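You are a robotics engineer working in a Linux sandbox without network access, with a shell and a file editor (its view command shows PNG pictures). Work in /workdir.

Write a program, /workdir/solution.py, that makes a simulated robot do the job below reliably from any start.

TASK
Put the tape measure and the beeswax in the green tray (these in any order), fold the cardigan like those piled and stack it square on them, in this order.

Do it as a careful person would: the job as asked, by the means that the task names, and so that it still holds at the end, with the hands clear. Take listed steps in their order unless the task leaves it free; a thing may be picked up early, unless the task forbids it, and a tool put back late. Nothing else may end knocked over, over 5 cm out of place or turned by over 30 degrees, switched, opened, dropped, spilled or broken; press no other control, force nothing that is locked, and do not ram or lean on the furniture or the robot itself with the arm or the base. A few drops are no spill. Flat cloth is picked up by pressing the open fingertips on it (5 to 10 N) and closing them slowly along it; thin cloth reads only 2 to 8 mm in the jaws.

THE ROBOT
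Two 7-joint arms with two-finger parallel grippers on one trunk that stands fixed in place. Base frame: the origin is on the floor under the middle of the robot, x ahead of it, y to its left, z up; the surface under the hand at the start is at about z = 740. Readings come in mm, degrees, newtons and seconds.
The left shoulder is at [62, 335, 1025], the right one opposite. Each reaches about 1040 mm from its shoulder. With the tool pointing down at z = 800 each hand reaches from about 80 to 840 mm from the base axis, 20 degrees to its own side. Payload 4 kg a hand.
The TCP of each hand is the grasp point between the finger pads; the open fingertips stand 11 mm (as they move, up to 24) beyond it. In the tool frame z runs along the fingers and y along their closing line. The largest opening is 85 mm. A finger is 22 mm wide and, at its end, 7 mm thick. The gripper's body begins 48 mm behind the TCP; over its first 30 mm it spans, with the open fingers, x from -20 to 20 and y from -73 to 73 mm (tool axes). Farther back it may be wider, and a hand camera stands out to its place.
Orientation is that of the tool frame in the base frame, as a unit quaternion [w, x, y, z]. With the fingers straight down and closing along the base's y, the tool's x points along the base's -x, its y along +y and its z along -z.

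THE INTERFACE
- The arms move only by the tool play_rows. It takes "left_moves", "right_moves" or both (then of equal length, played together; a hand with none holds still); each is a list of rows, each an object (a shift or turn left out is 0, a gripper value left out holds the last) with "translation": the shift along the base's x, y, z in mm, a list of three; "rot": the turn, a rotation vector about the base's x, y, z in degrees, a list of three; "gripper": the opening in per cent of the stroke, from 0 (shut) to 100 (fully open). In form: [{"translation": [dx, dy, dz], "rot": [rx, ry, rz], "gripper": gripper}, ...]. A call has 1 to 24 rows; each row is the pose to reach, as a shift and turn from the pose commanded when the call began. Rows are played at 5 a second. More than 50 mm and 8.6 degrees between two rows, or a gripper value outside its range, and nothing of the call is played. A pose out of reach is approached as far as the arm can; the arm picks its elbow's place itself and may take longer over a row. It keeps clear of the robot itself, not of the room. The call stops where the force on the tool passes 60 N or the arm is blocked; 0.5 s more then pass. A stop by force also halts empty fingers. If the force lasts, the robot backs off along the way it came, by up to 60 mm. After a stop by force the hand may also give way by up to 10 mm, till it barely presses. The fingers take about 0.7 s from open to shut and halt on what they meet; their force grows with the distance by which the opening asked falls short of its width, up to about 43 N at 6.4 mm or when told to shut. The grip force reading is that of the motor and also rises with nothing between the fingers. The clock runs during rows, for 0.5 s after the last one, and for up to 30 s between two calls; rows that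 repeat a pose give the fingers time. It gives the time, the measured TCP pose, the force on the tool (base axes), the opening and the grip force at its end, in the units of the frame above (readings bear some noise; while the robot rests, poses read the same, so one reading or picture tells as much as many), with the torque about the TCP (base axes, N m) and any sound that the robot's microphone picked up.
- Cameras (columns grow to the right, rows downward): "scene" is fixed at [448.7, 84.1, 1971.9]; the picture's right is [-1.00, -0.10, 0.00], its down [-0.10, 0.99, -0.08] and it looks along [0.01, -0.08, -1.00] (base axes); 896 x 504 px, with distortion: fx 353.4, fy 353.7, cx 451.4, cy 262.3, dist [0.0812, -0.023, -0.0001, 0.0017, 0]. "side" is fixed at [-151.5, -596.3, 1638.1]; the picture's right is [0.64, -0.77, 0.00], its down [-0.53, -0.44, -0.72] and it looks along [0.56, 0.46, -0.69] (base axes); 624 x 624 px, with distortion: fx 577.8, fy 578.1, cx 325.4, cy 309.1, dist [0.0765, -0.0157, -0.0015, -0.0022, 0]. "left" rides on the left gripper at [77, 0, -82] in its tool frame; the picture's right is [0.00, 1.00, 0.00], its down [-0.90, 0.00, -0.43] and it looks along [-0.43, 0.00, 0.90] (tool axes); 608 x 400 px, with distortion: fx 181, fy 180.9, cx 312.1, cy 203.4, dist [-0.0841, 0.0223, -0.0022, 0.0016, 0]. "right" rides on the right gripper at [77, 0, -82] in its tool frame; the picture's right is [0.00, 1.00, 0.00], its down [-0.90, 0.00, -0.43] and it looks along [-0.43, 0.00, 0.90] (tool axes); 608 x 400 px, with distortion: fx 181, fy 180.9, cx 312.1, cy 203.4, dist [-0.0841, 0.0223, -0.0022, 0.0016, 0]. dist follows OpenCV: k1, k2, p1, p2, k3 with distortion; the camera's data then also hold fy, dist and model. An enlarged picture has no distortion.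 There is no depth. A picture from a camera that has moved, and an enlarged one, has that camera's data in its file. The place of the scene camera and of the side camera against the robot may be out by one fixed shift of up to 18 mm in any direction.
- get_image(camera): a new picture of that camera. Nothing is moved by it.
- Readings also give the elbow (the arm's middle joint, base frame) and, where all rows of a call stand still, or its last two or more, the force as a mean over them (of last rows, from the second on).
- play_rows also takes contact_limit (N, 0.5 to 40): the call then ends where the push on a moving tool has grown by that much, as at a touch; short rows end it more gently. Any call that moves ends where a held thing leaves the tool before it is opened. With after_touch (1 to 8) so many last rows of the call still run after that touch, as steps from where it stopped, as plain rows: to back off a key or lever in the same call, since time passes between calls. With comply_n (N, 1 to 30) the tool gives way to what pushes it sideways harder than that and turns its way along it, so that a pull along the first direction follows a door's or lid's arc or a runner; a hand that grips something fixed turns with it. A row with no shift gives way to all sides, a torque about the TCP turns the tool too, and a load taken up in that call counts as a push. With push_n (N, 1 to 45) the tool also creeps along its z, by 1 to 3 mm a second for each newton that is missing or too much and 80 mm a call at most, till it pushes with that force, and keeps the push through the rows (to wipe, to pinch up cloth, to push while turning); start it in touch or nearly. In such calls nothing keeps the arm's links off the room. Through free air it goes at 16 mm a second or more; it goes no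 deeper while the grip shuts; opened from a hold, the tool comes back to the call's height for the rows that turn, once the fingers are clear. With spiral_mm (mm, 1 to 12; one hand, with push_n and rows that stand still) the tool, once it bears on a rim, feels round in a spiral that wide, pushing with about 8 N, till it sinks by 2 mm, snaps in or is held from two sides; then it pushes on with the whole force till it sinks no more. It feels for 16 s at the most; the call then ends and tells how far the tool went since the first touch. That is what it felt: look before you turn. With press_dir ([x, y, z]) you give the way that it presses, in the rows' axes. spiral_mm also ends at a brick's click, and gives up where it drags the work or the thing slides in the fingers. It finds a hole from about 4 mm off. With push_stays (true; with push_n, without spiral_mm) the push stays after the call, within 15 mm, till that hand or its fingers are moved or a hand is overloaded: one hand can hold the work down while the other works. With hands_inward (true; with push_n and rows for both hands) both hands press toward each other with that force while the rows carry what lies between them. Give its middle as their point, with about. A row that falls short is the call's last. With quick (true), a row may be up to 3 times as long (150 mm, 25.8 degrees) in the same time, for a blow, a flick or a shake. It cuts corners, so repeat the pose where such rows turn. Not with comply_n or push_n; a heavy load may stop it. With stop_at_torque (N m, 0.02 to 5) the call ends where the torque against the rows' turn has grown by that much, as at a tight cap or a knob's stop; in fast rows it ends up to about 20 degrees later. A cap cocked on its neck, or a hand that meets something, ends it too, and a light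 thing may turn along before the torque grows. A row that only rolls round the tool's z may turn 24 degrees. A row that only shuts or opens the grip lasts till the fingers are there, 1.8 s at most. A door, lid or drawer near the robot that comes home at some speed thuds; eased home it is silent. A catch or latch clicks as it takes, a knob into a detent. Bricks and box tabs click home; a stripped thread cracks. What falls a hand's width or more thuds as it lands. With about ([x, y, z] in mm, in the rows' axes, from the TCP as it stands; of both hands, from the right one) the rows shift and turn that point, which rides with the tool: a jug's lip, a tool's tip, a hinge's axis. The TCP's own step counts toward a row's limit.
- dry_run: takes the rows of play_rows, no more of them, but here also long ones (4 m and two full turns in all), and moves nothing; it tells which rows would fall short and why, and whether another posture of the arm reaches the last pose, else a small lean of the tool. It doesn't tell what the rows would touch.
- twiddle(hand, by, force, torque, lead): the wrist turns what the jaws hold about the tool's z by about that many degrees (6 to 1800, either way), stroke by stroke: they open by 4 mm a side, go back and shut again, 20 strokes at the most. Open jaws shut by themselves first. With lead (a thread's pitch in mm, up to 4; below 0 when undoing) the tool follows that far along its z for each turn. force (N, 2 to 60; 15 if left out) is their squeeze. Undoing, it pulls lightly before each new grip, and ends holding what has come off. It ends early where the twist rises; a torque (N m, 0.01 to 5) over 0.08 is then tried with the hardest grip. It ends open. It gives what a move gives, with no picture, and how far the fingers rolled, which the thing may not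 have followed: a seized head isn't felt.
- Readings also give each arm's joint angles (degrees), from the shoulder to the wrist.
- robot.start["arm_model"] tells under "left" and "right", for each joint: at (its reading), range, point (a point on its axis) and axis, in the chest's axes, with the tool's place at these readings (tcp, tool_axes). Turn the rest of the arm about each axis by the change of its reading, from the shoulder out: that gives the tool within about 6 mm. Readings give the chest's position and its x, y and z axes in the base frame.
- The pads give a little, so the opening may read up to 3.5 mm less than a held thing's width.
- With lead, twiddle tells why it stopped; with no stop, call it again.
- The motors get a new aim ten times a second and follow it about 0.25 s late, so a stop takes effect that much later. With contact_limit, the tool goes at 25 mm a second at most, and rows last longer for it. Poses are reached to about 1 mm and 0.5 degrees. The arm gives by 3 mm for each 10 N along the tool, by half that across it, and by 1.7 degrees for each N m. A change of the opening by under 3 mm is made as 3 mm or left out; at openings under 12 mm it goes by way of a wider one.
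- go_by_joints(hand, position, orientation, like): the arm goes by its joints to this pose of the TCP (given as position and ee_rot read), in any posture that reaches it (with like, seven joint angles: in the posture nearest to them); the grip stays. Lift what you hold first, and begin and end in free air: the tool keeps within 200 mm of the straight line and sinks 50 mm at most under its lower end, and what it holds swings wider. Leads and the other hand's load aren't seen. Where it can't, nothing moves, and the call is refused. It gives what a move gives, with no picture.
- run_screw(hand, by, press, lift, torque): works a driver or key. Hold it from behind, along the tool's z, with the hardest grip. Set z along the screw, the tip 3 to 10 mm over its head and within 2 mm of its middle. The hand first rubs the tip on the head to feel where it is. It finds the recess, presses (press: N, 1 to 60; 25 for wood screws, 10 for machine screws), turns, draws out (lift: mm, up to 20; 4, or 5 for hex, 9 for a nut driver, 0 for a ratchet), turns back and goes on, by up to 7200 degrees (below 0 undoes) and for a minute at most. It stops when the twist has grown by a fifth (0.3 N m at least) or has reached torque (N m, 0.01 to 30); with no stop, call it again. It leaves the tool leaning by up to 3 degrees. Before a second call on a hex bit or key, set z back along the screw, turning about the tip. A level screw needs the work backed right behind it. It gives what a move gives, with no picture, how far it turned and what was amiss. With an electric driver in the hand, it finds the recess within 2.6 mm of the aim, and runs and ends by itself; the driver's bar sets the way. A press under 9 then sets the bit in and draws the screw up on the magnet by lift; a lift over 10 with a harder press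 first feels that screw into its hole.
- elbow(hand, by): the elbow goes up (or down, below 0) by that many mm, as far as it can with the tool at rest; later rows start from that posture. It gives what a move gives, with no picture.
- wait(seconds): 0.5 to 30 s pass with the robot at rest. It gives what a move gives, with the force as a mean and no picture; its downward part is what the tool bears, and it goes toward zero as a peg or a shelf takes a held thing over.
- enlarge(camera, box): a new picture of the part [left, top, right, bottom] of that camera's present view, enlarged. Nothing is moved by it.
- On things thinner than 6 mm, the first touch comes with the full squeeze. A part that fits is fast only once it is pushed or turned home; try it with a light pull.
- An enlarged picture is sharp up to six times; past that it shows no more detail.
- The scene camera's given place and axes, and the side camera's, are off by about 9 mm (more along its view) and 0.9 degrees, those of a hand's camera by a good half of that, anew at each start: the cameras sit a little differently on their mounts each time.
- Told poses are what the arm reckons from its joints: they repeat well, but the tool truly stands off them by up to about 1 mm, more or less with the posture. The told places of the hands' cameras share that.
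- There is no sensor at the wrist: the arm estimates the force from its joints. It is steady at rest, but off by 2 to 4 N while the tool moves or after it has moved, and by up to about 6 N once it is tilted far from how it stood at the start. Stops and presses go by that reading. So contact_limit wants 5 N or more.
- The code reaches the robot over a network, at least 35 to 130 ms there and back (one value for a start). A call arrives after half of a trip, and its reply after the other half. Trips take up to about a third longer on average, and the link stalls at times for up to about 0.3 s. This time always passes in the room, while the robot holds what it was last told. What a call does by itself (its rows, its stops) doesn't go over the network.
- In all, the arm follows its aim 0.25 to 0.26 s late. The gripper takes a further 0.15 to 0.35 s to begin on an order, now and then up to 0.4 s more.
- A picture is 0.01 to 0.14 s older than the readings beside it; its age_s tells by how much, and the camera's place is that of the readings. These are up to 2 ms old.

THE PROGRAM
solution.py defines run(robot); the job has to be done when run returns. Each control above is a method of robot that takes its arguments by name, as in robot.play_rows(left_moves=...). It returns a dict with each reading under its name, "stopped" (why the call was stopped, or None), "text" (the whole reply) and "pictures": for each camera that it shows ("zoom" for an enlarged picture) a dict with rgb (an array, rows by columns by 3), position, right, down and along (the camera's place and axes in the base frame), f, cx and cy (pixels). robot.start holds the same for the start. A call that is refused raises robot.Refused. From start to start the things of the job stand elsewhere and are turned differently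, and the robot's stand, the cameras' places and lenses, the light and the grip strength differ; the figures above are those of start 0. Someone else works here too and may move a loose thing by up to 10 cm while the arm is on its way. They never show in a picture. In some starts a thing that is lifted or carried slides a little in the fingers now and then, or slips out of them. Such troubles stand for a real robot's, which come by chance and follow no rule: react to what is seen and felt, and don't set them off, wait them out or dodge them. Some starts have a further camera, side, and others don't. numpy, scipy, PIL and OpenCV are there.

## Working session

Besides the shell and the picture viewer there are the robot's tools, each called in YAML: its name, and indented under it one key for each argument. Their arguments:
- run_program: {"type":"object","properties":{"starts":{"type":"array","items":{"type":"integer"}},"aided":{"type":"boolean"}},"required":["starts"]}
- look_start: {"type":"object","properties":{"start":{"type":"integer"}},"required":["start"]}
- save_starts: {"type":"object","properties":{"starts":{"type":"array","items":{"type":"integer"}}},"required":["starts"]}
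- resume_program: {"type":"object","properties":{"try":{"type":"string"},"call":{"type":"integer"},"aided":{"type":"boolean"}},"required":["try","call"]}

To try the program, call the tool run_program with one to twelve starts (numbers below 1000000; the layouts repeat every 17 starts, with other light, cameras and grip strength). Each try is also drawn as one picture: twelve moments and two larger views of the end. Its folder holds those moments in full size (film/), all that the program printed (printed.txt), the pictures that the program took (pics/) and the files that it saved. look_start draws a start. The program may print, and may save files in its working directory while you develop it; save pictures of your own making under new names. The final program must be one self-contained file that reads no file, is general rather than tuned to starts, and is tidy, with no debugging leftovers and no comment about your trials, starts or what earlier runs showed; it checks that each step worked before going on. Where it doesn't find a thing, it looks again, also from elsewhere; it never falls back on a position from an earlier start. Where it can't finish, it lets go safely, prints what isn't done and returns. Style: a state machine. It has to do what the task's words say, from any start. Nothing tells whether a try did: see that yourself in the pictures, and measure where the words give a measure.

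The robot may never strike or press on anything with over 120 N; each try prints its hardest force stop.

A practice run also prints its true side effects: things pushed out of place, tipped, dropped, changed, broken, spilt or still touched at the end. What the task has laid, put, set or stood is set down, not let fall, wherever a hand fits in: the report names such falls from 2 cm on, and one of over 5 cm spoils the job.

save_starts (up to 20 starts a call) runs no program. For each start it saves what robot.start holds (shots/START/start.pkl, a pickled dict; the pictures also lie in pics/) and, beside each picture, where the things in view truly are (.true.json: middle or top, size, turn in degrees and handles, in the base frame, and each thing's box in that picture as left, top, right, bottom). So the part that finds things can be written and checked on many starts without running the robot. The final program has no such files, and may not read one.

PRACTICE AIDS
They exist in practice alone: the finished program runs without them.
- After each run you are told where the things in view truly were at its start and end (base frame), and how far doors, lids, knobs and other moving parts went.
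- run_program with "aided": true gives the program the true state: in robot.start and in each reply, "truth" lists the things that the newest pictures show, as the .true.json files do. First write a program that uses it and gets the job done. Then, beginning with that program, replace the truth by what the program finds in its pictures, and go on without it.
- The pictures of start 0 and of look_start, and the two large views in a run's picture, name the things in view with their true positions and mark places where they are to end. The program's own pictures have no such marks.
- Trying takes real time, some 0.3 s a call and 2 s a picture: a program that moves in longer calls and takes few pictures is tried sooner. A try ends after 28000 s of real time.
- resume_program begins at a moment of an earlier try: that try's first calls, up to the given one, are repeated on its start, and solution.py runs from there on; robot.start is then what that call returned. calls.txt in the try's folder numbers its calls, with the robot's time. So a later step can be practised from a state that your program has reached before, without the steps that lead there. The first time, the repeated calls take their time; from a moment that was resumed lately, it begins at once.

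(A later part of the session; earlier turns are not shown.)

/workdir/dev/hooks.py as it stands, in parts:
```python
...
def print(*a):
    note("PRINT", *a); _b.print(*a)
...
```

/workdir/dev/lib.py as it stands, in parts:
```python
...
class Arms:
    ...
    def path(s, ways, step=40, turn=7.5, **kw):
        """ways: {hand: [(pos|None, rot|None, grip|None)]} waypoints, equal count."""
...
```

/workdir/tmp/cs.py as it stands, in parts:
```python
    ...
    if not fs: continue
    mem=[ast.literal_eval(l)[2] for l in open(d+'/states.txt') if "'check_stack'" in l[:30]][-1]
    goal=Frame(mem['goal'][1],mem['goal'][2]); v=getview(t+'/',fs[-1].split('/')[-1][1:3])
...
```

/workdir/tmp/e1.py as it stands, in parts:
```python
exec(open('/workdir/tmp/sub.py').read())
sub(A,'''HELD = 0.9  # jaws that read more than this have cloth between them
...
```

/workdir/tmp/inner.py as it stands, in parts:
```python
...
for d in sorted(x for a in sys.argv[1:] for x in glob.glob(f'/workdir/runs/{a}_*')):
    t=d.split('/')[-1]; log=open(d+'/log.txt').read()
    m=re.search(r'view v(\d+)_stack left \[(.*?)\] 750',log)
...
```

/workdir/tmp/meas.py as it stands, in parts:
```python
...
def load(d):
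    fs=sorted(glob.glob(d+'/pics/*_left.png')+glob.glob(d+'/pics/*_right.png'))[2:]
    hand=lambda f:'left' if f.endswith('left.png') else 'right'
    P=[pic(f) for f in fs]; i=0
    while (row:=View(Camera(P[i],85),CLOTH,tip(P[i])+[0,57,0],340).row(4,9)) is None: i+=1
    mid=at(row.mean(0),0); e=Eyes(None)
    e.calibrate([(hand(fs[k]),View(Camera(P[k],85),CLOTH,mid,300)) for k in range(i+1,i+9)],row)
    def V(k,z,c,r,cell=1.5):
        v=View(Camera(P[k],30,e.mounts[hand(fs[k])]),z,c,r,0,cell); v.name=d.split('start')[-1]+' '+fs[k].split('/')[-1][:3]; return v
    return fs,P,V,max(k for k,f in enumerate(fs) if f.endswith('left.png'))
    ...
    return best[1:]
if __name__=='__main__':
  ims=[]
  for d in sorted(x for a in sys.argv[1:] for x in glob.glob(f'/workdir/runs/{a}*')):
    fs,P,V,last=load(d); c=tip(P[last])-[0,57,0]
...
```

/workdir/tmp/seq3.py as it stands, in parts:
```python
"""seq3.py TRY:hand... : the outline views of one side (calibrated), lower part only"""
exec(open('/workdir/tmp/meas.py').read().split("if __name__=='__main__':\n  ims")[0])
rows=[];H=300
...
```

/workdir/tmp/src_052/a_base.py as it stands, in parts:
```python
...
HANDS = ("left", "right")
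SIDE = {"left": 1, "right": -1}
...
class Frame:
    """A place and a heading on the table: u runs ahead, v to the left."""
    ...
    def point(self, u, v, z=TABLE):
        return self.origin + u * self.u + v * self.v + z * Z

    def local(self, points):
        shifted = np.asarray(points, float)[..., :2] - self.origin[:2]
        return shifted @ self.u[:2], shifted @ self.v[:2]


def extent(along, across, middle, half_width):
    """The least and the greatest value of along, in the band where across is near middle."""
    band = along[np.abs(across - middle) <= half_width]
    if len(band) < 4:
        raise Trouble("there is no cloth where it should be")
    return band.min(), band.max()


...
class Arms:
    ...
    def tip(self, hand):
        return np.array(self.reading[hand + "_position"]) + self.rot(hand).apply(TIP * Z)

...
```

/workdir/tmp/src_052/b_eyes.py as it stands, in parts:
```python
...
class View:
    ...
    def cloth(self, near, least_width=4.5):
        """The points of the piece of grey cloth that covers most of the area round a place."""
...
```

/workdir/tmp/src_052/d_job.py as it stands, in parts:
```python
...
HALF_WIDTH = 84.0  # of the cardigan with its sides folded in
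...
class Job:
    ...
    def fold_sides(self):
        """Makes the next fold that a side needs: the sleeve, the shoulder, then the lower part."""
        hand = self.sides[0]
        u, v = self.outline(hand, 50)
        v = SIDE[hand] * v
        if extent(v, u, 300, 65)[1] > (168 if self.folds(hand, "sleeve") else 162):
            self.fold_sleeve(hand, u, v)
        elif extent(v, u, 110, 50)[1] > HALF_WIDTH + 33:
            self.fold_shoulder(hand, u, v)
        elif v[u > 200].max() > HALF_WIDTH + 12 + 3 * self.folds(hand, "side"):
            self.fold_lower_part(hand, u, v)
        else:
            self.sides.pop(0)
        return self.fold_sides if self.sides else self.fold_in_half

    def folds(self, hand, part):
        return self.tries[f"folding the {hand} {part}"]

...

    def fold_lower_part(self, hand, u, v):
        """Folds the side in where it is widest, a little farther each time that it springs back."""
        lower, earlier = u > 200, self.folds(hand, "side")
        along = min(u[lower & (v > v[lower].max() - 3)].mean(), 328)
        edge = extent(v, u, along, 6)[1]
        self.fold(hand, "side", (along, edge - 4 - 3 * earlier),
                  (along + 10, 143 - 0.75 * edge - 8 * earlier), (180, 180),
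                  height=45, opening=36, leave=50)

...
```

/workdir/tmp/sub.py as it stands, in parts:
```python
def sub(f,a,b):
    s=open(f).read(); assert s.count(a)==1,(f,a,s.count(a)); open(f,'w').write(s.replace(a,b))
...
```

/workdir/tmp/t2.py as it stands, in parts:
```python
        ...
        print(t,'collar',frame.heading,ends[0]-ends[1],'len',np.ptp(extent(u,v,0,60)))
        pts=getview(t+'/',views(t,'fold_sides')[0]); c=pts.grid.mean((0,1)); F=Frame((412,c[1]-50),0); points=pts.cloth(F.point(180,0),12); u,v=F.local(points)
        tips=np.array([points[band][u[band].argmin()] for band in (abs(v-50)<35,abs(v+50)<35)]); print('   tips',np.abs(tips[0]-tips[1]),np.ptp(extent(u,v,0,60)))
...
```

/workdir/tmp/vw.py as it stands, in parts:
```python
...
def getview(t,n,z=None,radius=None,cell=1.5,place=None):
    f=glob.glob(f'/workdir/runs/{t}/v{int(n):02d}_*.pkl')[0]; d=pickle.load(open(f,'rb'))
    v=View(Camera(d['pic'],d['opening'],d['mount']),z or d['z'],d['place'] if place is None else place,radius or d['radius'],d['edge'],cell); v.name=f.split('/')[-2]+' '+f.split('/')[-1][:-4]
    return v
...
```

View /workdir/tmp/a.png

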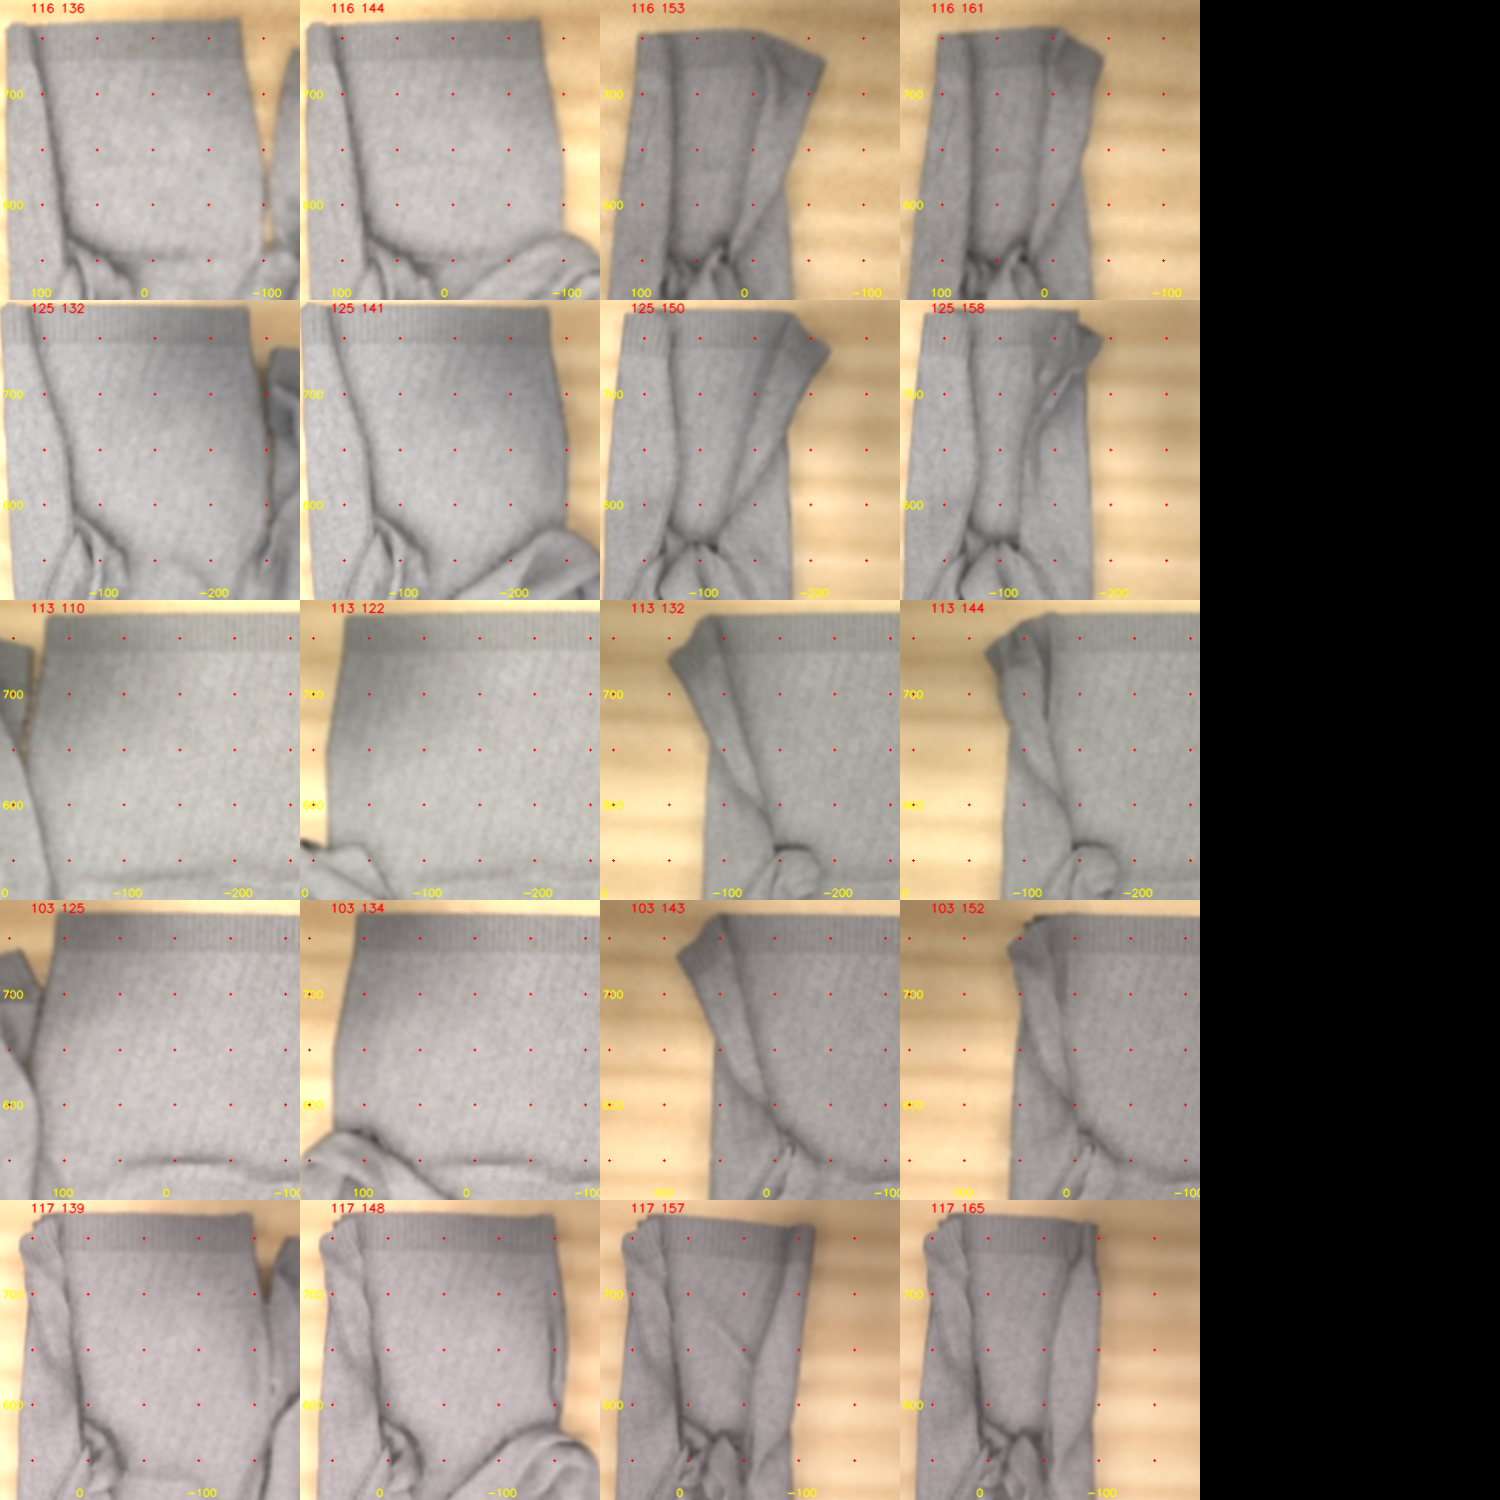

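```bash
cd /workdir && cat > tmp/ears.py <<'E'
"""ears.py RUN.. : the outline of the lower part of each side, after each fold"""
exec(open('/workdir/tmp/meas.py').read().split("if __name__=='__main__':\n  ims")[0])
import ast,re
def feats(u,v):
    L=extent(u,v,0,40)[1]; low=u>200; top=v[low].max(); at_u=u[low&(v>top-3)].mean()
    side=np.median([extent(v,u,a,3)[1] for a in range(180,261,20)])
    hem=v[u>L-9].max()
    return 'max %3.0f@%3.0f hem %3.0f mid %3.0f'%(top,at_u-L,hem,side)
def views(d):
    if os.path.exists(d+'/v01_survey.pkl'):
        S=[ast.literal_eval(l) for l in open(d+'/states.txt') if "'fold_sides'" in l[:30]]
        fr=Frame(*S[0][2]['frame'][1:]); log=open(d+'/log.txt').read()
        for n,hand in re.findall(r'view v(\d+)_fold_sides (\w+) .* 744.0',log): yield hand,fr,getview(d.split('/')[-1]+'/',n)
    else:
        fs,P,V,last=load(d); c=tip(P[last-9])+[0,57,0]; fr=Frame(c-[180,0,0],0)
        for k in range(last-9):
            hand='left' if fs[k].endswith('left.png') else 'right'; s=SIDE[hand]; q=tip(P[k])-[0,57*s,0]
            if abs(q[0]-c[0])<3 and abs(q[1]-c[1]-50*s)<3 and abs(q[2]-1000)<8: yield hand,fr,V(k,744,q,300)
if __name__=='__main__':
  for d in sorted(x for a in sys.argv[1:] for x in glob.glob(f'/workdir/runs/{a}*')):
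    out={h:[] for h in HANDS}
    for hand,fr,view in views(d):
        view.edge=fr.origin[0]-24
        u,v=fr.local(view.cloth(fr.point(180,0),12)); v=SIDE[hand]*v
        if extent(v,u,110,50)[1]<117: out[hand].append(feats(u,v))
    for h in HANDS: print(d.split('/')[-1].replace('_start',' '),h[0],' -> '.join(out[h]))
E
python3 tmp/ears.py 044 047 052
```

```text
044 19 l max 110@-40 hem  88 mid  76 -> max  89@-30 hem  61 mid  74
044 19 r max  77@-98 hem  75 mid  77
044 28 l max  85@-92 hem  83 mid  85
044 28 r max  98@-44 hem  96 mid  89 -> max  86@-134 hem  78 mid  86
044 34 l max  88@-100 hem  85 mid  86
044 34 r max  81@-129 hem  74 mid  81
044 35 l max 121@-39 hem  95 mid  82 -> max  79@-113 hem  74 mid  79
044 35 r max 110@-25 hem  39 mid  93 -> max  80@-124 hem  57 mid  80
044 37 l max  95@-28 hem  95 mid  89 -> max  88@-114 hem  85 mid  88
044 37 r max  96@-35 hem  95 mid  90 -> max  89@-135 hem  80 mid  87
044 39 l max  86@-77 hem  86 mid  85
044 39 r max  95@-51 hem  93 mid  89 -> max  87@-152 hem  81 mid  87
044 40 l max 103@-32 hem  85 mid  77 -> max  86@-31 hem  67 mid  77
044 40 r max 111@-31 hem  50 mid  95 -> max  86@-138 hem  65 mid  86
044 43 l max  89@-61 hem  88 mid  86
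044 43 r max  87@-22 hem  83 mid  78
044 44 l max  97@-25 hem  97 mid  89 -> max  91@-136 hem  82 mid  91
044 44 r max 116@-35 hem  74 mid  77 -> max  81@-55 hem  68 mid  78
044 45 l max  94@-21 hem  94 mid  86
044 45 r max  93@-46 hem  57 mid  86
044 46 l max  89@-71 hem  89 mid  88
044 46 r max  90@-50 hem  89 mid  84
044 50 l max  95@-14 hem  95 mid  88 -> max  89@-117 hem  80 mid  88
044 50 r max 119@-40 hem  30 mid  92 -> max  77@-124 hem  53 mid  77
047 102 l max 127@-42 hem  82 mid  81 -> max  82@-102 hem  69 mid  82
047 102 r max 106@-27 hem  68 mid  92 -> max  86@-118 hem  75 mid  84
047 103 l max 104@-38 hem  78 mid  74 -> max  77@-34 hem  53 mid  71
047 103 r max 108@-21 hem 107 mid  96 -> max  88@-136 hem  75 mid  88
047 104 l max 100@-33 hem  98 mid  91 -> max  89@-115 hem  84 mid  87
047 104 r max  88@-41 hem  86 mid  83
047 105 l max  98@-34 hem  98 mid  90 -> max  87@-110 hem  85 mid  87
047 105 r max 126@-36 hem  21 mid  96 -> max  84@-130 hem  42 mid  82
047 106 l max  87@-102 hem  84 mid  87
047 106 r max  88@-134 hem  82 mid  88
047 107 l max  85@-101 hem  82 mid  85
047 107 r max  79@-120 hem  74 mid  79
047 108 l max  96@-18 hem  96 mid  92
047 108 r max 115@-43 hem  82 mid  77 -> max  77@-107 hem  65 mid  76
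047 109 l max  90@-95 hem  85 mid  88
047 109 r max  95@-56 hem  95 mid  92 -> max  89@-164 hem  82 mid  88
047 110 l max  93@-46 hem  93 mid  89
047 110 r max 106@-27 hem  54 mid  88 -> max  84@-99 hem  71 mid  81
047 111 l max  85@-133 hem  79 mid  85
047 111 r max  89@-79 hem  86 mid  86
047 112 l max 103@-11 hem 103 mid  89 -> max  86@-118 hem  79 mid  85
047 112 r max 104@-31 hem  37 mid  94 -> max  89@-133 hem  41 mid  87
047 118 l max  86@-82 hem  78 mid  84
047 118 r max 123@-50 hem  54 mid  91 -> max  89@-144 hem  56 mid  89
052 113 l max 110@-42 hem  85 mid  77 -> max  95@-37 hem  62 mid  80
052 113 r max 116@-33 hem  30 mid  90 -> max  81@-112 hem  65 mid  80
052 114 l max  88@-41 hem  88 mid  85
052 114 r max  85@-105 hem  80 mid  83
052 115 l max  87@-86 hem  82 mid  85
052 115 r max  95@-39 hem  95 mid  87
052 116 l max  90@-84 hem  87 mid  88
052 116 r max 107@-30 hem  66 mid  75 -> max  87@-33 hem  57 mid  72
052 117 l max 106@-42 hem  80 mid  74 -> max  75@-102 hem  60 mid  74
052 117 r max  97@-24 hem  50 mid  83 -> max  85@-87 hem  73 mid  82
052 119 l max 114@-38 hem  87 mid  78 -> max  83@-25 hem  66 mid  80
052 119 r max  88@-80 hem  86 mid  86
052 121 l max  98@-17 hem  98 mid  89 -> max  86@-109 hem  83 mid  86
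052 121 r max 122@-24 hem  51 mid  95 -> max  88@-150 hem  56 mid  86
052 122 l max 118@-43 hem  73 mid  79 -> max  81@-126 hem  66 mid  79
052 122 r max  92@-85 hem  89 mid  90
052 125 l max  93@-23 hem  93 mid  87
052 125 r max 110@-37 hem  82 mid  74 -> max  85@-31 hem  64 mid  74
052 127 l max  94@-23 hem  94 mid  87
052 127 r max  90@-76 hem  88 mid  87
052 129 l max 117@-38 hem  93 mid  85 -> max  85@-132 hem  67 mid  85
052 129 r max  89@-81 hem  88 mid  88
052 135 l max  86@-134 hem  80 mid  86
052 135 r max 126@-29 hem  44 mid  98 -> max  79@-88 hem  52 mid  79
```

```bash
cd /workdir && python3 - <<'E'
exec(open('/workdir/tmp/sub.py').read())
sub(D,'''        v = SIDE[hand] * v
        if extent(v, u, 300, 65)''','''        v = SIDE[hand] * v
        line = np.median([extent(v, u, along, 3)[1] for along in range(180, 261, 20)])
        if extent(v, u, 300, 65)''')
sub(D,'''        elif v[u > 200].max() > HALF_WIDTH + 12 + 3 * self.folds(hand, "side"):
            self.fold_lower_part(hand, u, v)
''','''        elif v[u > 200].max() > min(line, HALF_WIDTH + 4) + 8 + 2 * self.folds(hand, "side"):
            self.fold_lower_part(hand, u, v, min(line, HALF_WIDTH))
''')
sub(D,'''    def fold_lower_part(self, hand, u, v):
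        """Folds the side in where it is widest, a little farther each time that it springs back."""
''','''    def fold_lower_part(self, hand, u, v, line):
        """Folds in what stands out beyond the side's line, farther each time it springs back."""
''')
sub(D,'''(along + 10, 143 - 0.75 * edge - 8 * earlier), (180, 180),''','''(along + 10, line - 0.75 * (edge - line) - 4 - 8 * earlier), (180, 180),''')
E
python3 build.py final && rm -rf tmp/src_053 && cp -r src tmp/src_053 && diff tmp/src_052/d_job.py src/d_job.py
```

```text
285a286
>         line = np.median([extent(v, u, along, 3)[1] for along in range(180, 261, 20)])
290,291c291,292
<         elif v[u > 200].max() > HALF_WIDTH + 12 + 3 * self.folds(hand, "side"):
<             self.fold_lower_part(hand, u, v)
---
>         elif v[u > 200].max() > min(line, HALF_WIDTH + 4) + 8 + 2 * self.folds(hand, "side"):
>             self.fold_lower_part(hand, u, v, min(line, HALF_WIDTH))
332,333c333,334
<     def fold_lower_part(self, hand, u, v):
<         """Folds the side in where it is widest, a little farther each time that it springs back."""
---
>     def fold_lower_part(self, hand, u, v, line):
>         """Folds in what stands out beyond the side's line, farther each time it springs back."""
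338c339
<                   (along + 10, 143 - 0.75 * edge - 8 * earlier), (180, 180),
---
>                   (along + 10, line - 0.75 * (edge - line) - 4 - 8 * earlier), (180, 180),
```

run_program:
  starts: [136,137,138,139,142,143,146,147,149,150,151,152]
  aided: false

```text
start 136: the program ran to its end; ended at 271 s after 173 calls; force stops 0; side effects: none; picture: runs/053_start136/film.png
truly, at the start (base frame, mm): tape measure middle [284.0, -422.0, 751.0], turned 179.0 degrees; green tray top [611.0, -452.0, 745.0], turned 8.0 degrees; beeswax middle [345.0, -347.0, 750.0], turned 96.0 degrees; grey cardigan middle [474.0, -90.0, 742.0], its own corners (two of the hem, then the upper outer ends) [[357.0, 258.0, 746.0], [389.0, -447.0, 746.0], [623.0, -248.0, 741.0], [608.0, 80.0, 741.0]], the middle of its top edge [657.0, -82.0, 742.0], 100% lying open; folded cardigan middle [640.0, 234.0, 778.0], turned -89.0 degrees; green tray middle [611.0, -452.0, 752.0], turned 8.0 degrees; folded cardigan middle [646.0, 242.0, 753.0], turned -91.0 degrees
truly, at the end (base frame, mm): tape measure middle [605.0, -417.0, 756.0], turned -173.0 degrees; green tray top [611.0, -452.0, 745.0], turned 8.0 degrees; beeswax middle [618.0, -487.0, 755.0], turned 111.0 degrees; grey cardigan middle [629.0, 233.0, 809.0], its own corners (two of the hem, then the upper outer ends) [[657.0, 261.0, 808.0], [659.0, 234.0, 812.0], [693.0, 204.0, 809.0], [689.0, 256.0, 806.0]], the middle of its top edge [695.0, 225.0, 798.0], 22% lying open; folded cardigan middle [640.0, 234.0, 778.0], turned -89.0 degrees; folded cardigan middle [646.0, 242.0, 753.0], turned -91.0 degrees; green tray middle [611.0, -452.0, 752.0], turned 8.0 degrees; orange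 shorts middle [575.0, -644.0, 782.0], its own corners (two of the hem, then the upper outer ends) [[527.0, -617.0, 741.0], [562.0, -701.0, 741.0], [613.0, -669.0, 744.0], [612.0, -619.0, 741.0]], the middle of its top edge [649.0, -625.0, 742.0], 19% lying open; small neck band middle [800.0, 198.0, 742.0], its own corners [[765.0, 118.0, 741.0], [831.0, 118.0, 741.0], [834.0, 119.0, 742.0], [768.0, 118.0, 743.0]], 56% lying open

start 137: the program ran to its end; ended at 235 s after 160 calls; force stops 0; side effects: none; picture: runs/053_start137/film.png
truly, at the start (base frame, mm): tape measure middle [382.0, -326.0, 751.0], turned 42.0 degrees; green tray top [655.0, -370.0, 745.0], turned 2.0 degrees; beeswax middle [390.0, -212.0, 750.0], turned 82.0 degrees; grey cardigan middle [524.0, 10.0, 742.0], its own corners (two of the hem, then the upper outer ends) [[392.0, 352.0, 746.0], [455.0, -351.0, 746.0], [680.0, -141.0, 741.0], [650.0, 186.0, 741.0]], the middle of its top edge [706.0, 26.0, 742.0], 100% lying open; green tray middle [655.0, -370.0, 752.0], turned 2.0 degrees; orange shorts middle [625.0, -544.0, 782.0], its own corners (two of the hem, then the upper outer ends) [[577.0, -517.0, 741.0], [612.0, -601.0, 741.0], [663.0, -569.0, 744.0], [662.0, -519.0, 741.0]], the middle of its top edge [699.0, -525.0, 742.0], 19% lying open; folded cardigan middle [690.0, 334.0, 778.0], turned -89.0 degrees
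truly, at the end (base frame, mm): tape measure middle [652.0, -335.0, 756.0], turned 45.0 degrees; green tray top [655.0, -370.0, 745.0], turned 2.0 degrees; beeswax middle [657.0, -406.0, 755.0], turned 85.0 degrees; grey cardigan middle [679.0, 331.0, 808.0], its own corners (two of the hem, then the upper outer ends) [[683.0, 346.0, 817.0], [702.0, 323.0, 816.0], [745.0, 304.0, 805.0], [732.0, 351.0, 806.0]], the middle of its top edge [763.0, 329.0, 807.0], 21% lying open; folded cardigan middle [690.0, 334.0, 778.0], turned -89.0 degrees; orange shorts middle [625.0, -544.0, 782.0], its own corners (two of the hem, then the upper outer ends) [[577.0, -517.0, 741.0], [612.0, -601.0, 741.0], [663.0, -569.0, 744.0], [662.0, -519.0, 741.0]], the middle of its top edge [699.0, -525.0, 742.0], 19% lying open; folded cardigan middle [696.0, 342.0, 753.0], turned -91.0 degrees; green tray middle [655.0, -370.0, 752.0], turned 2.0 degrees; small neck band middle [850.0, 298.0, 742.0], its own corners [[815.0, 218.0, 741.0], [881.0, 218.0, 741.0], [884.0, 219.0, 742.0], [818.0, 218.0, 743.0]], 56% lying open

start 138: the program ran to its end; ended at 236 s after 160 calls; force stops 0; side effects: none; picture: runs/053_start138/film.png
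truly, at the start (base frame, mm): tape measure middle [485.0, -254.0, 751.0], turned -30.0 degrees; green tray top [758.0, -299.0, 745.0], turned 2.0 degrees; beeswax middle [473.0, -162.0, 750.0], turned 96.0 degrees; grey cardigan middle [624.0, 60.0, 742.0], its own corners (two of the hem, then the upper outer ends) [[500.0, 405.0, 746.0], [547.0, -300.0, 746.0], [776.0, -95.0, 741.0], [754.0, 233.0, 741.0]], the middle of its top edge [807.0, 72.0, 742.0], 100% lying open; folded cardigan middle [790.0, 383.0, 778.0], turned -89.0 degrees; folded cardigan middle [796.0, 391.0, 753.0], turned -91.0 degrees
truly, at the end (base frame, mm): tape measure middle [755.0, -264.0, 756.0], turned -28.0 degrees; green tray top [758.0, -299.0, 745.0], turned 2.0 degrees; beeswax middle [759.0, -334.0, 755.0], turned 98.0 degrees; grey cardigan middle [778.0, 388.0, 808.0], its own corners (two of the hem, then the upper outer ends) [[813.0, 398.0, 808.0], [818.0, 373.0, 816.0], [845.0, 364.0, 812.0], [833.0, 411.0, 798.0]], the middle of its top edge [844.0, 379.0, 797.0], 21% lying open; folded cardigan middle [790.0, 383.0, 778.0], turned -89.0 degrees; folded cardigan middle [796.0, 391.0, 753.0], turned -91.0 degrees; green tray middle [758.0, -299.0, 752.0], turned 2.0 degrees; orange shorts middle [725.0, -495.0, 782.0], its own corners (two of the hem, then the upper outer ends) [[677.0, -467.0, 741.0], [711.0, -551.0, 741.0], [763.0, -519.0, 744.0], [762.0, -470.0, 741.0]], the middle of its top edge [799.0, -475.0, 742.0], 19% lying open; small neck band middle [950.0, 347.0, 742.0], its own corners [[915.0, 268.0, 741.0], [981.0, 267.0, 741.0], [984.0, 268.0, 742.0], [918.0, 268.0, 743.0]], 56% lying open

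start 139: the program ran to its end; ended at 280 s after 174 calls; force stops 0; side effects: none; picture: runs/053_start139/film.png
truly, at the start (base frame, mm): tape measure middle [438.0, -428.0, 751.0], turned -63.0 degrees; green tray top [734.0, -451.0, 745.0], turned -16.0 degrees; beeswax middle [446.0, -312.0, 750.0], turned 94.0 degrees; grey cardigan middle [574.0, -90.0, 742.0], its own corners (two of the hem, then the upper outer ends) [[463.0, 260.0, 746.0], [483.0, -446.0, 746.0], [720.0, -250.0, 741.0], [711.0, 78.0, 741.0]], the middle of its top edge [757.0, -85.0, 742.0], 100% lying open; green tray middle [734.0, -451.0, 752.0], turned -16.0 degrees; folded cardigan middle [740.0, 234.0, 778.0], turned -89.0 degrees; orange shorts middle [675.0, -644.0, 782.0], its own corners (two of the hem, then the upper outer ends) [[627.0, -617.0, 741.0], [662.0, -701.0, 741.0], [713.0, -669.0, 744.0], [712.0, -619.0, 741.0]], the middle of its top edge [749.0, -625.0, 742.0], 19% lying open
truly, at the end (base frame, mm): tape measure middle [742.0, -413.0, 756.0], turned -109.0 degrees; green tray top [734.0, -451.0, 745.0], turned -16.0 degrees; beeswax middle [724.0, -485.0, 755.0], turned 78.0 degrees; grey cardigan middle [737.0, 231.0, 808.0], its own corners (two of the hem, then the upper outer ends) [[767.0, 269.0, 812.0], [770.0, 204.0, 810.0], [806.0, 201.0, 806.0], [787.0, 275.0, 801.0]], the middle of its top edge [813.0, 229.0, 804.0], 21% lying open; folded cardigan middle [740.0, 234.0, 778.0], turned -89.0 degrees; folded cardigan middle [746.0, 242.0, 753.0], turned -91.0 degrees; green tray middle [734.0, -451.0, 752.0], turned -16.0 degrees; orange shorts middle [675.0, -644.0, 782.0], its own corners (two of the hem, then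 the upper outer ends) [[627.0, -617.0, 741.0], [662.0, -701.0, 741.0], [713.0, -669.0, 744.0], [712.0, -619.0, 741.0]], the middle of its top edge [749.0, -625.0, 742.0], 19% lying open; small neck band middle [900.0, 198.0, 742.0], its own corners [[865.0, 118.0, 741.0], [931.0, 118.0, 741.0], [934.0, 119.0, 742.0], [868.0, 118.0, 743.0]], 56% lying open

start 142: the program ran to its end; ended at 249 s after 168 calls; force stops 0; side effects: none; picture: runs/053_start142/film.png
truly, at the start (base frame, mm): tape measure middle [460.0, -409.0, 751.0], turned 83.0 degrees; green tray top [765.0, -447.0, 745.0], turned -1.0 degrees; beeswax middle [479.0, -309.0, 750.0], turned 96.0 degrees; grey cardigan middle [624.0, -90.0, 742.0], its own corners (two of the hem, then the upper outer ends) [[493.0, 253.0, 746.0], [554.0, -451.0, 746.0], [779.0, -242.0, 741.0], [751.0, 86.0, 741.0]], the middle of its top edge [807.0, -74.0, 742.0], 100% lying open
truly, at the end (base frame, mm): tape measure middle [766.0, -414.0, 756.0], turned 80.0 degrees; green tray top [766.0, -447.0, 745.0], turned -1.0 degrees; beeswax middle [764.0, -480.0, 755.0], turned 95.0 degrees; grey cardigan middle [789.0, 236.0, 807.0], its own corners (two of the hem, then the upper outer ends) [[848.0, 255.0, 805.0], [836.0, 232.0, 813.0], [850.0, 224.0, 805.0], [845.0, 265.0, 799.0]], the middle of its top edge [869.0, 225.0, 802.0], 21% lying open; folded cardigan middle [790.0, 234.0, 778.0], turned -89.0 degrees; folded cardigan middle [796.0, 242.0, 753.0], turned -91.0 degrees; green tray middle [766.0, -447.0, 752.0], turned -1.0 degrees; orange shorts middle [725.0, -644.0, 782.0], its own corners (two of the hem, then the upper outer ends) [[677.0, -617.0, 741.0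], [712.0, -701.0, 741.0], [763.0, -669.0, 744.0], [762.0, -619.0, 741.0]], the middle of its top edge [799.0, -625.0, 742.0], 19% lying open; small neck band middle [950.0, 198.0, 742.0], its own corners [[915.0, 118.0, 741.0], [981.0, 118.0, 741.0], [984.0, 119.0, 742.0], [918.0, 118.0, 743.0]], 56% lying open

start 143: the program ran to its end; ended at 281 s after 190 calls; force stops 0; side effects: none; picture: runs/053_start143/film.png
truly, at the start (base frame, mm): tape measure middle [331.0, -291.0, 751.0], turned -13.0 degrees; green tray top [672.0, -317.0, 745.0], turned -4.0 degrees; beeswax middle [395.0, -208.0, 750.0], turned 93.0 degrees; grey cardigan middle [524.0, 11.0, 742.0], its own corners (two of the hem, then the upper outer ends) [[451.0, 371.0, 746.0], [395.0, -333.0, 746.0], [652.0, -164.0, 741.0], [678.0, 163.0, 741.0]], the middle of its top edge [707.0, -4.0, 742.0], 100% lying open; folded cardigan middle [690.0, 334.0, 779.0], turned -89.0 degrees; folded cardigan middle [695.0, 341.0, 753.0], turned -91.0 degrees; green tray middle [672.0, -317.0, 752.0], turned -4.0 degrees
truly, at the end (base frame, mm): tape measure middle [673.0, -279.0, 756.0], turned -16.0 degrees; green tray top [672.0, -317.0, 745.0], turned -4.0 degrees; beeswax middle [670.0, -351.0, 755.0], turned 89.0 degrees; grey cardigan middle [679.0, 340.0, 809.0], its own corners (two of the hem, then the upper outer ends) [[710.0, 367.0, 811.0], [711.0, 347.0, 814.0], [740.0, 329.0, 805.0], [719.0, 370.0, 796.0]], the middle of its top edge [756.0, 349.0, 799.0], 21% lying open; folded cardigan middle [689.0, 336.0, 778.0], turned -86.0 degrees; green tray middle [672.0, -317.0, 752.0], turned -4.0 degrees; orange shorts middle [625.0, -544.0, 782.0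], its own corners (two of the hem, then the upper outer ends) [[577.0, -517.0, 741.0], [612.0, -601.0, 741.0], [663.0, -569.0, 744.0], [662.0, -519.0, 741.0]], the middle of its top edge [699.0, -525.0, 742.0], 19% lying open; small neck band middle [850.0, 298.0, 742.0], its own corners [[815.0, 218.0, 741.0], [881.0, 218.0, 741.0], [884.0, 219.0, 742.0], [818.0, 218.0, 743.0]], 56% lying open

start 146: the program ran to its end; ended at 261 s after 176 calls; force stops 0; side effects: none; picture: runs/053_start146/film.png
truly, at the start (base frame, mm): tape measure middle [316.0, -454.0, 751.0], turned -130.0 degrees; green tray top [632.0, -516.0, 745.0], turned 9.0 degrees; beeswax middle [313.0, -378.0, 750.0], turned 88.0 degrees; grey cardigan middle [474.0, -140.0, 742.0], its own corners (two of the hem, then the upper outer ends) [[389.0, 217.0, 746.0], [357.0, -488.0, 746.0], [608.0, -310.0, 741.0], [623.0, 18.0, 741.0]], the middle of its top edge [657.0, -148.0, 742.0], 100% lying open; green tray middle [632.0, -516.0, 752.0], turned 9.0 degrees; orange shorts middle [575.0, -694.0, 782.0], its own corners (two of the hem, then the upper outer ends) [[527.0, -667.0, 741.0], [562.0, -751.0, 741.0], [613.0, -719.0, 744.0], [612.0, -669.0, 741.0]], the middle of its top edge [649.0, -675.0, 742.0], 19% lying open; folded cardigan middle [640.0, 184.0, 778.0], turned -89.0 degrees; folded cardigan middle [646.0, 192.0, 753.0], turned -91.0 degrees
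truly, at the end (base frame, mm): tape measure middle [625.0, -480.0, 756.0], turned -141.0 degrees; green tray top [632.0, -516.0, 745.0], turned 9.0 degrees; beeswax middle [637.0, -551.0, 755.0], turned 95.0 degrees; grey cardigan middle [631.0, 173.0, 810.0], its own corners (two of the hem, then the upper outer ends) [[671.0, 208.0, 813.0], [662.0, 170.0, 798.0], [689.0, 140.0, 796.0], [694.0, 214.0, 816.0]], the middle of its top edge [707.0, 184.0, 804.0], 20% lying open; folded cardigan middle [640.0, 184.0, 778.0], turned -89.0 degrees; folded cardigan middle [646.0, 192.0, 753.0], turned -91.0 degrees; orange shorts middle [575.0, -694.0, 782.0], its own corners (two of the hem, then the upper outer ends) [[527.0, -667.0, 741.0], [562.0, -751.0, 741.0], [613.0, -719.0, 744.0], [612.0, -669.0, 741.0]], the middle of its top edge [649.0, -675.0, 742.0], 19% lying open; green tray middle [632.0, -516.0, 752.0], turned 9.0 degrees; small neck band middle [800.0, 148.0, 742.0], its own corners [[765.0, 68.0, 741.0], [831.0, 68.0, 741.0], [834.0, 69.0, 742.0], [768.0, 68.0, 743.0]], 56% lying open

start 147: the program ran to its end; ended at 291 s after 192 calls; force stops 0; side effects: none; picture: runs/053_start147/film.png
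truly, at the start (base frame, mm): tape measure middle [409.0, -470.0, 751.0], turned 73.0 degrees; green tray top [739.0, -513.0, 745.0], turned 10.0 degrees; beeswax middle [453.0, -372.0, 750.0], turned 89.0 degrees; grey cardigan middle [574.0, -140.0, 742.0], its own corners (two of the hem, then the upper outer ends) [[478.0, 215.0, 746.0], [467.0, -491.0, 746.0], [713.0, -306.0, 741.0], [718.0, 22.0, 741.0]], the middle of its top edge [757.0, -143.0, 742.0], 100% lying open; folded cardigan middle [740.0, 184.0, 778.0], turned -89.0 degrees; folded cardigan middle [746.0, 192.0, 753.0], turned -91.0 degrees
truly, at the end (base frame, mm): tape measure middle [731.0, -476.0, 756.0], turned 82.0 degrees; green tray top [739.0, -513.0, 745.0], turned 10.0 degrees; beeswax middle [746.0, -547.0, 755.0], turned 98.0 degrees; grey cardigan middle [739.0, 185.0, 809.0], its own corners (two of the hem, then the upper outer ends) [[765.0, 211.0, 807.0], [759.0, 150.0, 806.0], [794.0, 146.0, 811.0], [817.0, 221.0, 806.0]], the middle of its top edge [812.0, 182.0, 801.0], 21% lying open; folded cardigan middle [740.0, 184.0, 778.0], turned -89.0 degrees; folded cardigan middle [746.0, 192.0, 753.0], turned -91.0 degrees; green tray middle [739.0, -513.0, 752.0], turned 10.0 degrees; orange shorts middle [675.0, -694.0, 782.0], its own corners (two of the hem, then the upper outer ends) [[627.0, -667.0, 741.0], [662.0, -751.0, 741.0], [713.0, -719.0, 744.0], [712.0, -669.0, 741.0]], the middle of its top edge [749.0, -675.0, 742.0], 19% lying open; small neck band middle [900.0, 148.0, 742.0], its own corners [[865.0, 68.0, 741.0], [931.0, 68.0, 741.0], [934.0, 69.0, 742.0], [868.0, 68.0, 743.0]], 56% lying open
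put_away: the arm was stopped: stopped in row 1 (right hand): the held thing left the tool; the commanded pose is now the measured one

start 149: the program ran to its end; ended at 276 s after 181 calls; force stops 0; side effects: none; picture: runs/053_start149/film.png
truly, at the start (base frame, mm): tape measure middle [392.0, -325.0, 751.0], turned 84.0 degrees; green tray top [684.0, -369.0, 745.0], turned -6.0 degrees; beeswax middle [405.0, -225.0, 750.0], turned 77.0 degrees; grey cardigan middle [524.0, 10.0, 742.0], its own corners (two of the hem, then the upper outer ends) [[414.0, 360.0, 746.0], [432.0, -346.0, 746.0], [670.0, -151.0, 741.0], [661.0, 178.0, 741.0]], the middle of its top edge [707.0, 15.0, 742.0], 100% lying open; green tray middle [684.0, -369.0, 752.0], turned -6.0 degrees; folded cardigan middle [690.0, 334.0, 778.0], turned -89.0 degrees; folded cardigan middle [696.0, 342.0, 753.0], turned -91.0 degrees; orange shorts middle [625.0, -544.0, 782.0], its own corners (two of the hem, then the upper outer ends) [[577.0, -517.0, 741.0], [612.0, -601.0, 741.0], [663.0, -569.0, 744.0], [662.0, -519.0, 741.0]], the middle of its top edge [699.0, -525.0, 742.0], 19% lying open
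truly, at the end (base frame, mm): tape measure middle [685.0, -334.0, 756.0], turned 47.0 degrees; green tray top [684.0, -369.0, 745.0], turned -6.0 degrees; beeswax middle [679.0, -404.0, 755.0], turned 71.0 degrees; grey cardigan middle [678.0, 333.0, 807.0], its own corners (two of the hem, then the upper outer ends) [[713.0, 352.0, 802.0], [725.0, 324.0, 805.0], [726.0, 302.0, 800.0], [724.0, 343.0, 797.0]], the middle of its top edge [764.0, 321.0, 806.0], 21% lying open; folded cardigan middle [690.0, 334.0, 778.0], turned -89.0 degrees; folded cardigan middle [696.0, 342.0, 753.0], turned -91.0 degrees; orange shorts middle [625.0, -544.0, 782.0], its own corners (two of the hem, then the upper outer ends) [[577.0, -517.0, 741.0], [612.0, -601.0, 741.0], [663.0, -569.0, 744.0], [662.0, -519.0, 741.0]], the middle of its top edge [699.0, -525.0, 742.0], 19% lying open; green tray middle [684.0, -369.0, 752.0], turned -6.0 degrees; small neck band middle [850.0, 298.0, 742.0], its own corners [[815.0, 218.0, 741.0], [881.0, 218.0, 741.0], [884.0, 219.0, 742.0], [818.0, 218.0, 743.0]], 56% lying open
stack: not all layers are in both hands

start 150: the program ran to its end; ended at 246 s after 166 calls; force stops 0; side effects: none; picture: runs/053_start150/film.png
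truly, at the start (base frame, mm): tape measure middle [262.0, -289.0, 751.0], turned 122.0 degrees; green tray top [636.0, -297.0, 745.0], turned 20.0 degrees; beeswax middle [354.0, -199.0, 750.0], turned 79.0 degrees; grey cardigan middle [474.0, 61.0, 742.0], its own corners (two of the hem, then the upper outer ends) [[390.0, 418.0, 746.0], [356.0, -287.0, 746.0], [607.0, -110.0, 741.0], [623.0, 218.0, 741.0]], the middle of its top edge [657.0, 52.0, 742.0], 100% lying open; green tray middle [636.0, -297.0, 752.0], turned 20.0 degrees; folded cardigan middle [640.0, 384.0, 778.0], turned -89.0 degrees; folded cardigan middle [646.0, 392.0, 753.0], turned -91.0 degrees; orange shorts middle [575.0, -494.0, 782.0], its own corners (two of the hem, then the upper outer ends) [[527.0, -467.0, 741.0], [562.0, -551.0, 741.0], [613.0, -519.0, 744.0], [612.0, -469.0, 741.0]], the middle of its top edge [649.0, -475.0, 742.0], 19% lying open
truly, at the end (base frame, mm): tape measure middle [621.0, -261.0, 756.0], turned 142.0 degrees; green tray top [636.0, -297.0, 745.0], turned 20.0 degrees; beeswax middle [648.0, -330.0, 755.0], turned 98.0 degrees; grey cardigan middle [623.0, 383.0, 807.0], its own corners (two of the hem, then the upper outer ends) [[628.0, 395.0, 817.0], [668.0, 370.0, 811.0], [688.0, 360.0, 808.0], [675.0, 405.0, 803.0]], the middle of its top edge [694.0, 375.0, 798.0], 22% lying open; folded cardigan middle [640.0, 384.0, 778.0], turned -89.0 degrees; folded cardigan middle [646.0, 392.0, 753.0], turned -91.0 degrees; green tray middle [636.0, -297.0, 752.0], turned 20.0 degrees; orange shorts middle [575.0, -494.0, 782.0], its own corners (two of the hem, then the upper outer ends) [[527.0, -467.0, 741.0], [562.0, -551.0, 741.0], [613.0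, -519.0, 744.0], [612.0, -469.0, 741.0]], the middle of its top edge [649.0, -475.0, 742.0], 19% lying open; small neck band middle [800.0, 348.0, 742.0], its own corners [[765.0, 268.0, 741.0], [831.0, 268.0, 741.0], [834.0, 269.0, 742.0], [768.0, 268.0, 743.0]], 56% lying open

start 151: the program ran to its end; ended at 241 s after 166 calls; force stops 0; side effects: none; picture: runs/053_start151/film.png
truly, at the start (base frame, mm): tape measure middle [351.0, -333.0, 751.0], turned 62.0 degrees; green tray top [679.0, -369.0, 745.0], turned -6.0 degrees; beeswax middle [393.0, -223.0, 750.0], turned 106.0 degrees; grey cardigan middle [524.0, 9.0, 742.0], its own corners (two of the hem, then the upper outer ends) [[394.0, 353.0, 746.0], [452.0, -351.0, 746.0], [678.0, -143.0, 741.0], [652.0, 185.0, 741.0]], the middle of its top edge [707.0, 24.0, 742.0], 100% lying open; folded cardigan middle [690.0, 333.0, 778.0], turned -89.0 degrees; folded cardigan middle [696.0, 341.0, 753.0], turned -91.0 degrees
truly, at the end (base frame, mm): tape measure middle [680.0, -333.0, 756.0], turned 56.0 degrees; green tray top [679.0, -369.0, 745.0], turned -6.0 degrees; beeswax middle [675.0, -405.0, 755.0], turned 100.0 degrees; grey cardigan middle [677.0, 337.0, 809.0], its own corners (two of the hem, then the upper outer ends) [[707.0, 340.0, 797.0], [717.0, 332.0, 813.0], [734.0, 323.0, 800.0], [722.0, 387.0, 800.0]], the middle of its top edge [754.0, 337.0, 802.0], 21% lying open; folded cardigan middle [690.0, 333.0, 778.0], turned -89.0 degrees; folded cardigan middle [696.0, 341.0, 753.0], turned -91.0 degrees; orange shorts middle [625.0, -545.0, 782.0], its own corners (two of the hem, then the upper outer ends) [[577.0, -517.0, 741.0], [611.0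, -601.0, 741.0], [663.0, -569.0, 744.0], [662.0, -520.0, 741.0]], the middle of its top edge [699.0, -525.0, 742.0], 19% lying open; green tray middle [679.0, -369.0, 752.0], turned -6.0 degrees; small neck band middle [850.0, 297.0, 742.0], its own corners [[815.0, 218.0, 741.0], [881.0, 217.0, 741.0], [884.0, 218.0, 742.0], [818.0, 218.0, 743.0]], 56% lying open

start 152: the program ran to its end; ended at 351 s after 209 calls; force stops 0; side effects: none; picture: runs/053_start152/film.png
truly, at the start (base frame, mm): tape measure middle [406.0, -394.0, 751.0], turned -60.0 degrees; green tray top [738.0, -408.0, 745.0], turned -1.0 degrees; beeswax middle [444.0, -271.0, 750.0], turned 108.0 degrees; grey cardigan middle [588.0, -39.0, 743.0], its own corners (two of the hem, then the upper outer ends) [[711.0, -375.0, 750.0], [653.0, 320.0, 745.0], [431.0, 110.0, 741.0], [464.0, -217.0, 741.0]], the middle of its top edge [406.0, -58.0, 742.0], 100% lying open
truly, at the end (base frame, mm): tape measure middle [739.0, -370.0, 756.0], turned -62.0 degrees; green tray top [738.0, -408.0, 745.0], turned -1.0 degrees; beeswax middle [737.0, -444.0, 755.0], turned 107.0 degrees; grey cardigan middle [724.0, 291.0, 809.0], its own corners (two of the hem, then the upper outer ends) [[749.0, 307.0, 810.0], [756.0, 254.0, 807.0], [780.0, 269.0, 812.0], [782.0, 323.0, 807.0]], the middle of its top edge [797.0, 279.0, 806.0], 21% lying open; folded cardigan middle [740.0, 283.0, 778.0], turned -89.0 degrees; folded cardigan middle [746.0, 291.0, 753.0], turned -91.0 degrees; green tray middle [738.0, -408.0, 752.0], turned -1.0 degrees; orange shorts middle [675.0, -595.0, 782.0], its own corners (two of the hem, then the upper outer ends) [[627.0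, -567.0, 741.0], [661.0, -651.0, 741.0], [713.0, -619.0, 744.0], [712.0, -570.0, 741.0]], the middle of its top edge [749.0, -575.0, 742.0], 19% lying open; small neck band middle [900.0, 247.0, 742.0], its own corners [[865.0, 168.0, 741.0], [931.0, 167.0, 741.0], [934.0, 168.0, 742.0], [868.0, 168.0, 743.0]], 56% lying open
```

```bash
cd /workdir; python3 tmp/ears.py 053 | grep -e '->'; python3 tmp/meas.py 053; python3 tmp/fin.py 053 >/dev/null
```

```text
053 136 l max 118@-36 hem  91 mid  83 -> max  85@-135 hem  67 mid  85
053 136 r max  99@-36 hem  98 mid  90 -> max  88@-143 hem  78 mid  88
053 139 l max 120@-39 hem  93 mid  79 -> max  83@-51 hem  77 mid  80
053 143 l max 119@-35 hem  98 mid  83 -> max  88@-71 hem  79 mid  85
053 143 r max 115@-19 hem  76 mid  91 -> max  86@-136 hem  62 mid  86
053 146 l max 112@-36 hem  85 mid  80 -> max  81@-129 hem  54 mid  81
053 146 r max  97@-36 hem  95 mid  89 -> max  88@-139 hem  81 mid  88
053 147 l max 119@-49 hem  80 mid  82 -> max  82@-157 hem  64 mid  81
053 147 r max  97@-29 hem  97 mid  89 -> max  87@-140 hem  80 mid  87
053 150 r max 108@-29 hem  30 mid  92 -> max  86@-105 hem  58 mid  85
053 152 l max 100@-19 hem  95 mid  89 -> max  86@-124 hem  75 mid  86
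053 152 r max 124@-41 hem  47 mid  86 -> max  92@-114 hem  57 mid  87
136 pile 172x167 | box 175x178 turn 1 fill 0.96 | core 171x175 out 4 | edges u -86 90 v -90 88 [[-46, 3], [26, -2]]
137 pile 174x168 | box 173x176 turn 1 fill 0.94 | core 168x169 out 4 | edges u -83 91 v -89 86 [[-42, 3], [30, -1]]
138 pile 171x168 | box 172x183 turn 1 fill 0.94 | core 163x177 out 9 | edges u -86 86 v -88 96 [[-41, -1], [26, -3]]
139 pile 172x165 | box 177x172 turn 2 fill 0.92 | core 166x168 out 9 | edges u -82 98 v -92 80 [[-38, 0], [32, -6]]
142 pile 171x170 | box 176x183 turn 0 fill 0.90 | core 167x172 out 7 | edges u -82 94 v -90 92 [[-29, -3], [40, -4]]
143 pile 175x168 | box 177x179 turn 1 fill 0.92 | core 174x170 out 5 | edges u -88 90 v -88 92 [[-41, 4], [30, 6]]
146 pile 172x168 | box 174x182 turn 2 fill 0.91 | core 167x171 out 9 | edges u -86 86 v -98 88 [[-42, -8], [27, -2]]
147 pile 172x168 | box 173x189 turn -2 fill 0.90 | core 166x178 out 6 | edges u -82 92 v -96 96 [[-31, 4], [36, -3]]
149 pile 174x168 | box 177x182 turn -1 fill 0.93 | core 168x177 out 7 | edges u -89 90 v -94 90 [[-46, 2], [25, -5]]
150 pile 174x166 | box 176x183 turn 0 fill 0.96 | core 171x179 out 4 | edges u -92 84 v -90 92 [[-51, 2], [20, -6]]
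151 pile 172x167 | box 176x176 turn 0 fill 0.95 | core 168x172 out 6 | edges u -89 86 v -84 91 [[-52, 4], [18, 0]]
152 pile 172x166 | box 168x186 turn 0 fill 0.92 | core 165x177 out 7 | edges u -86 82 v -84 102 [[-38, 4], [31, -6]]
```

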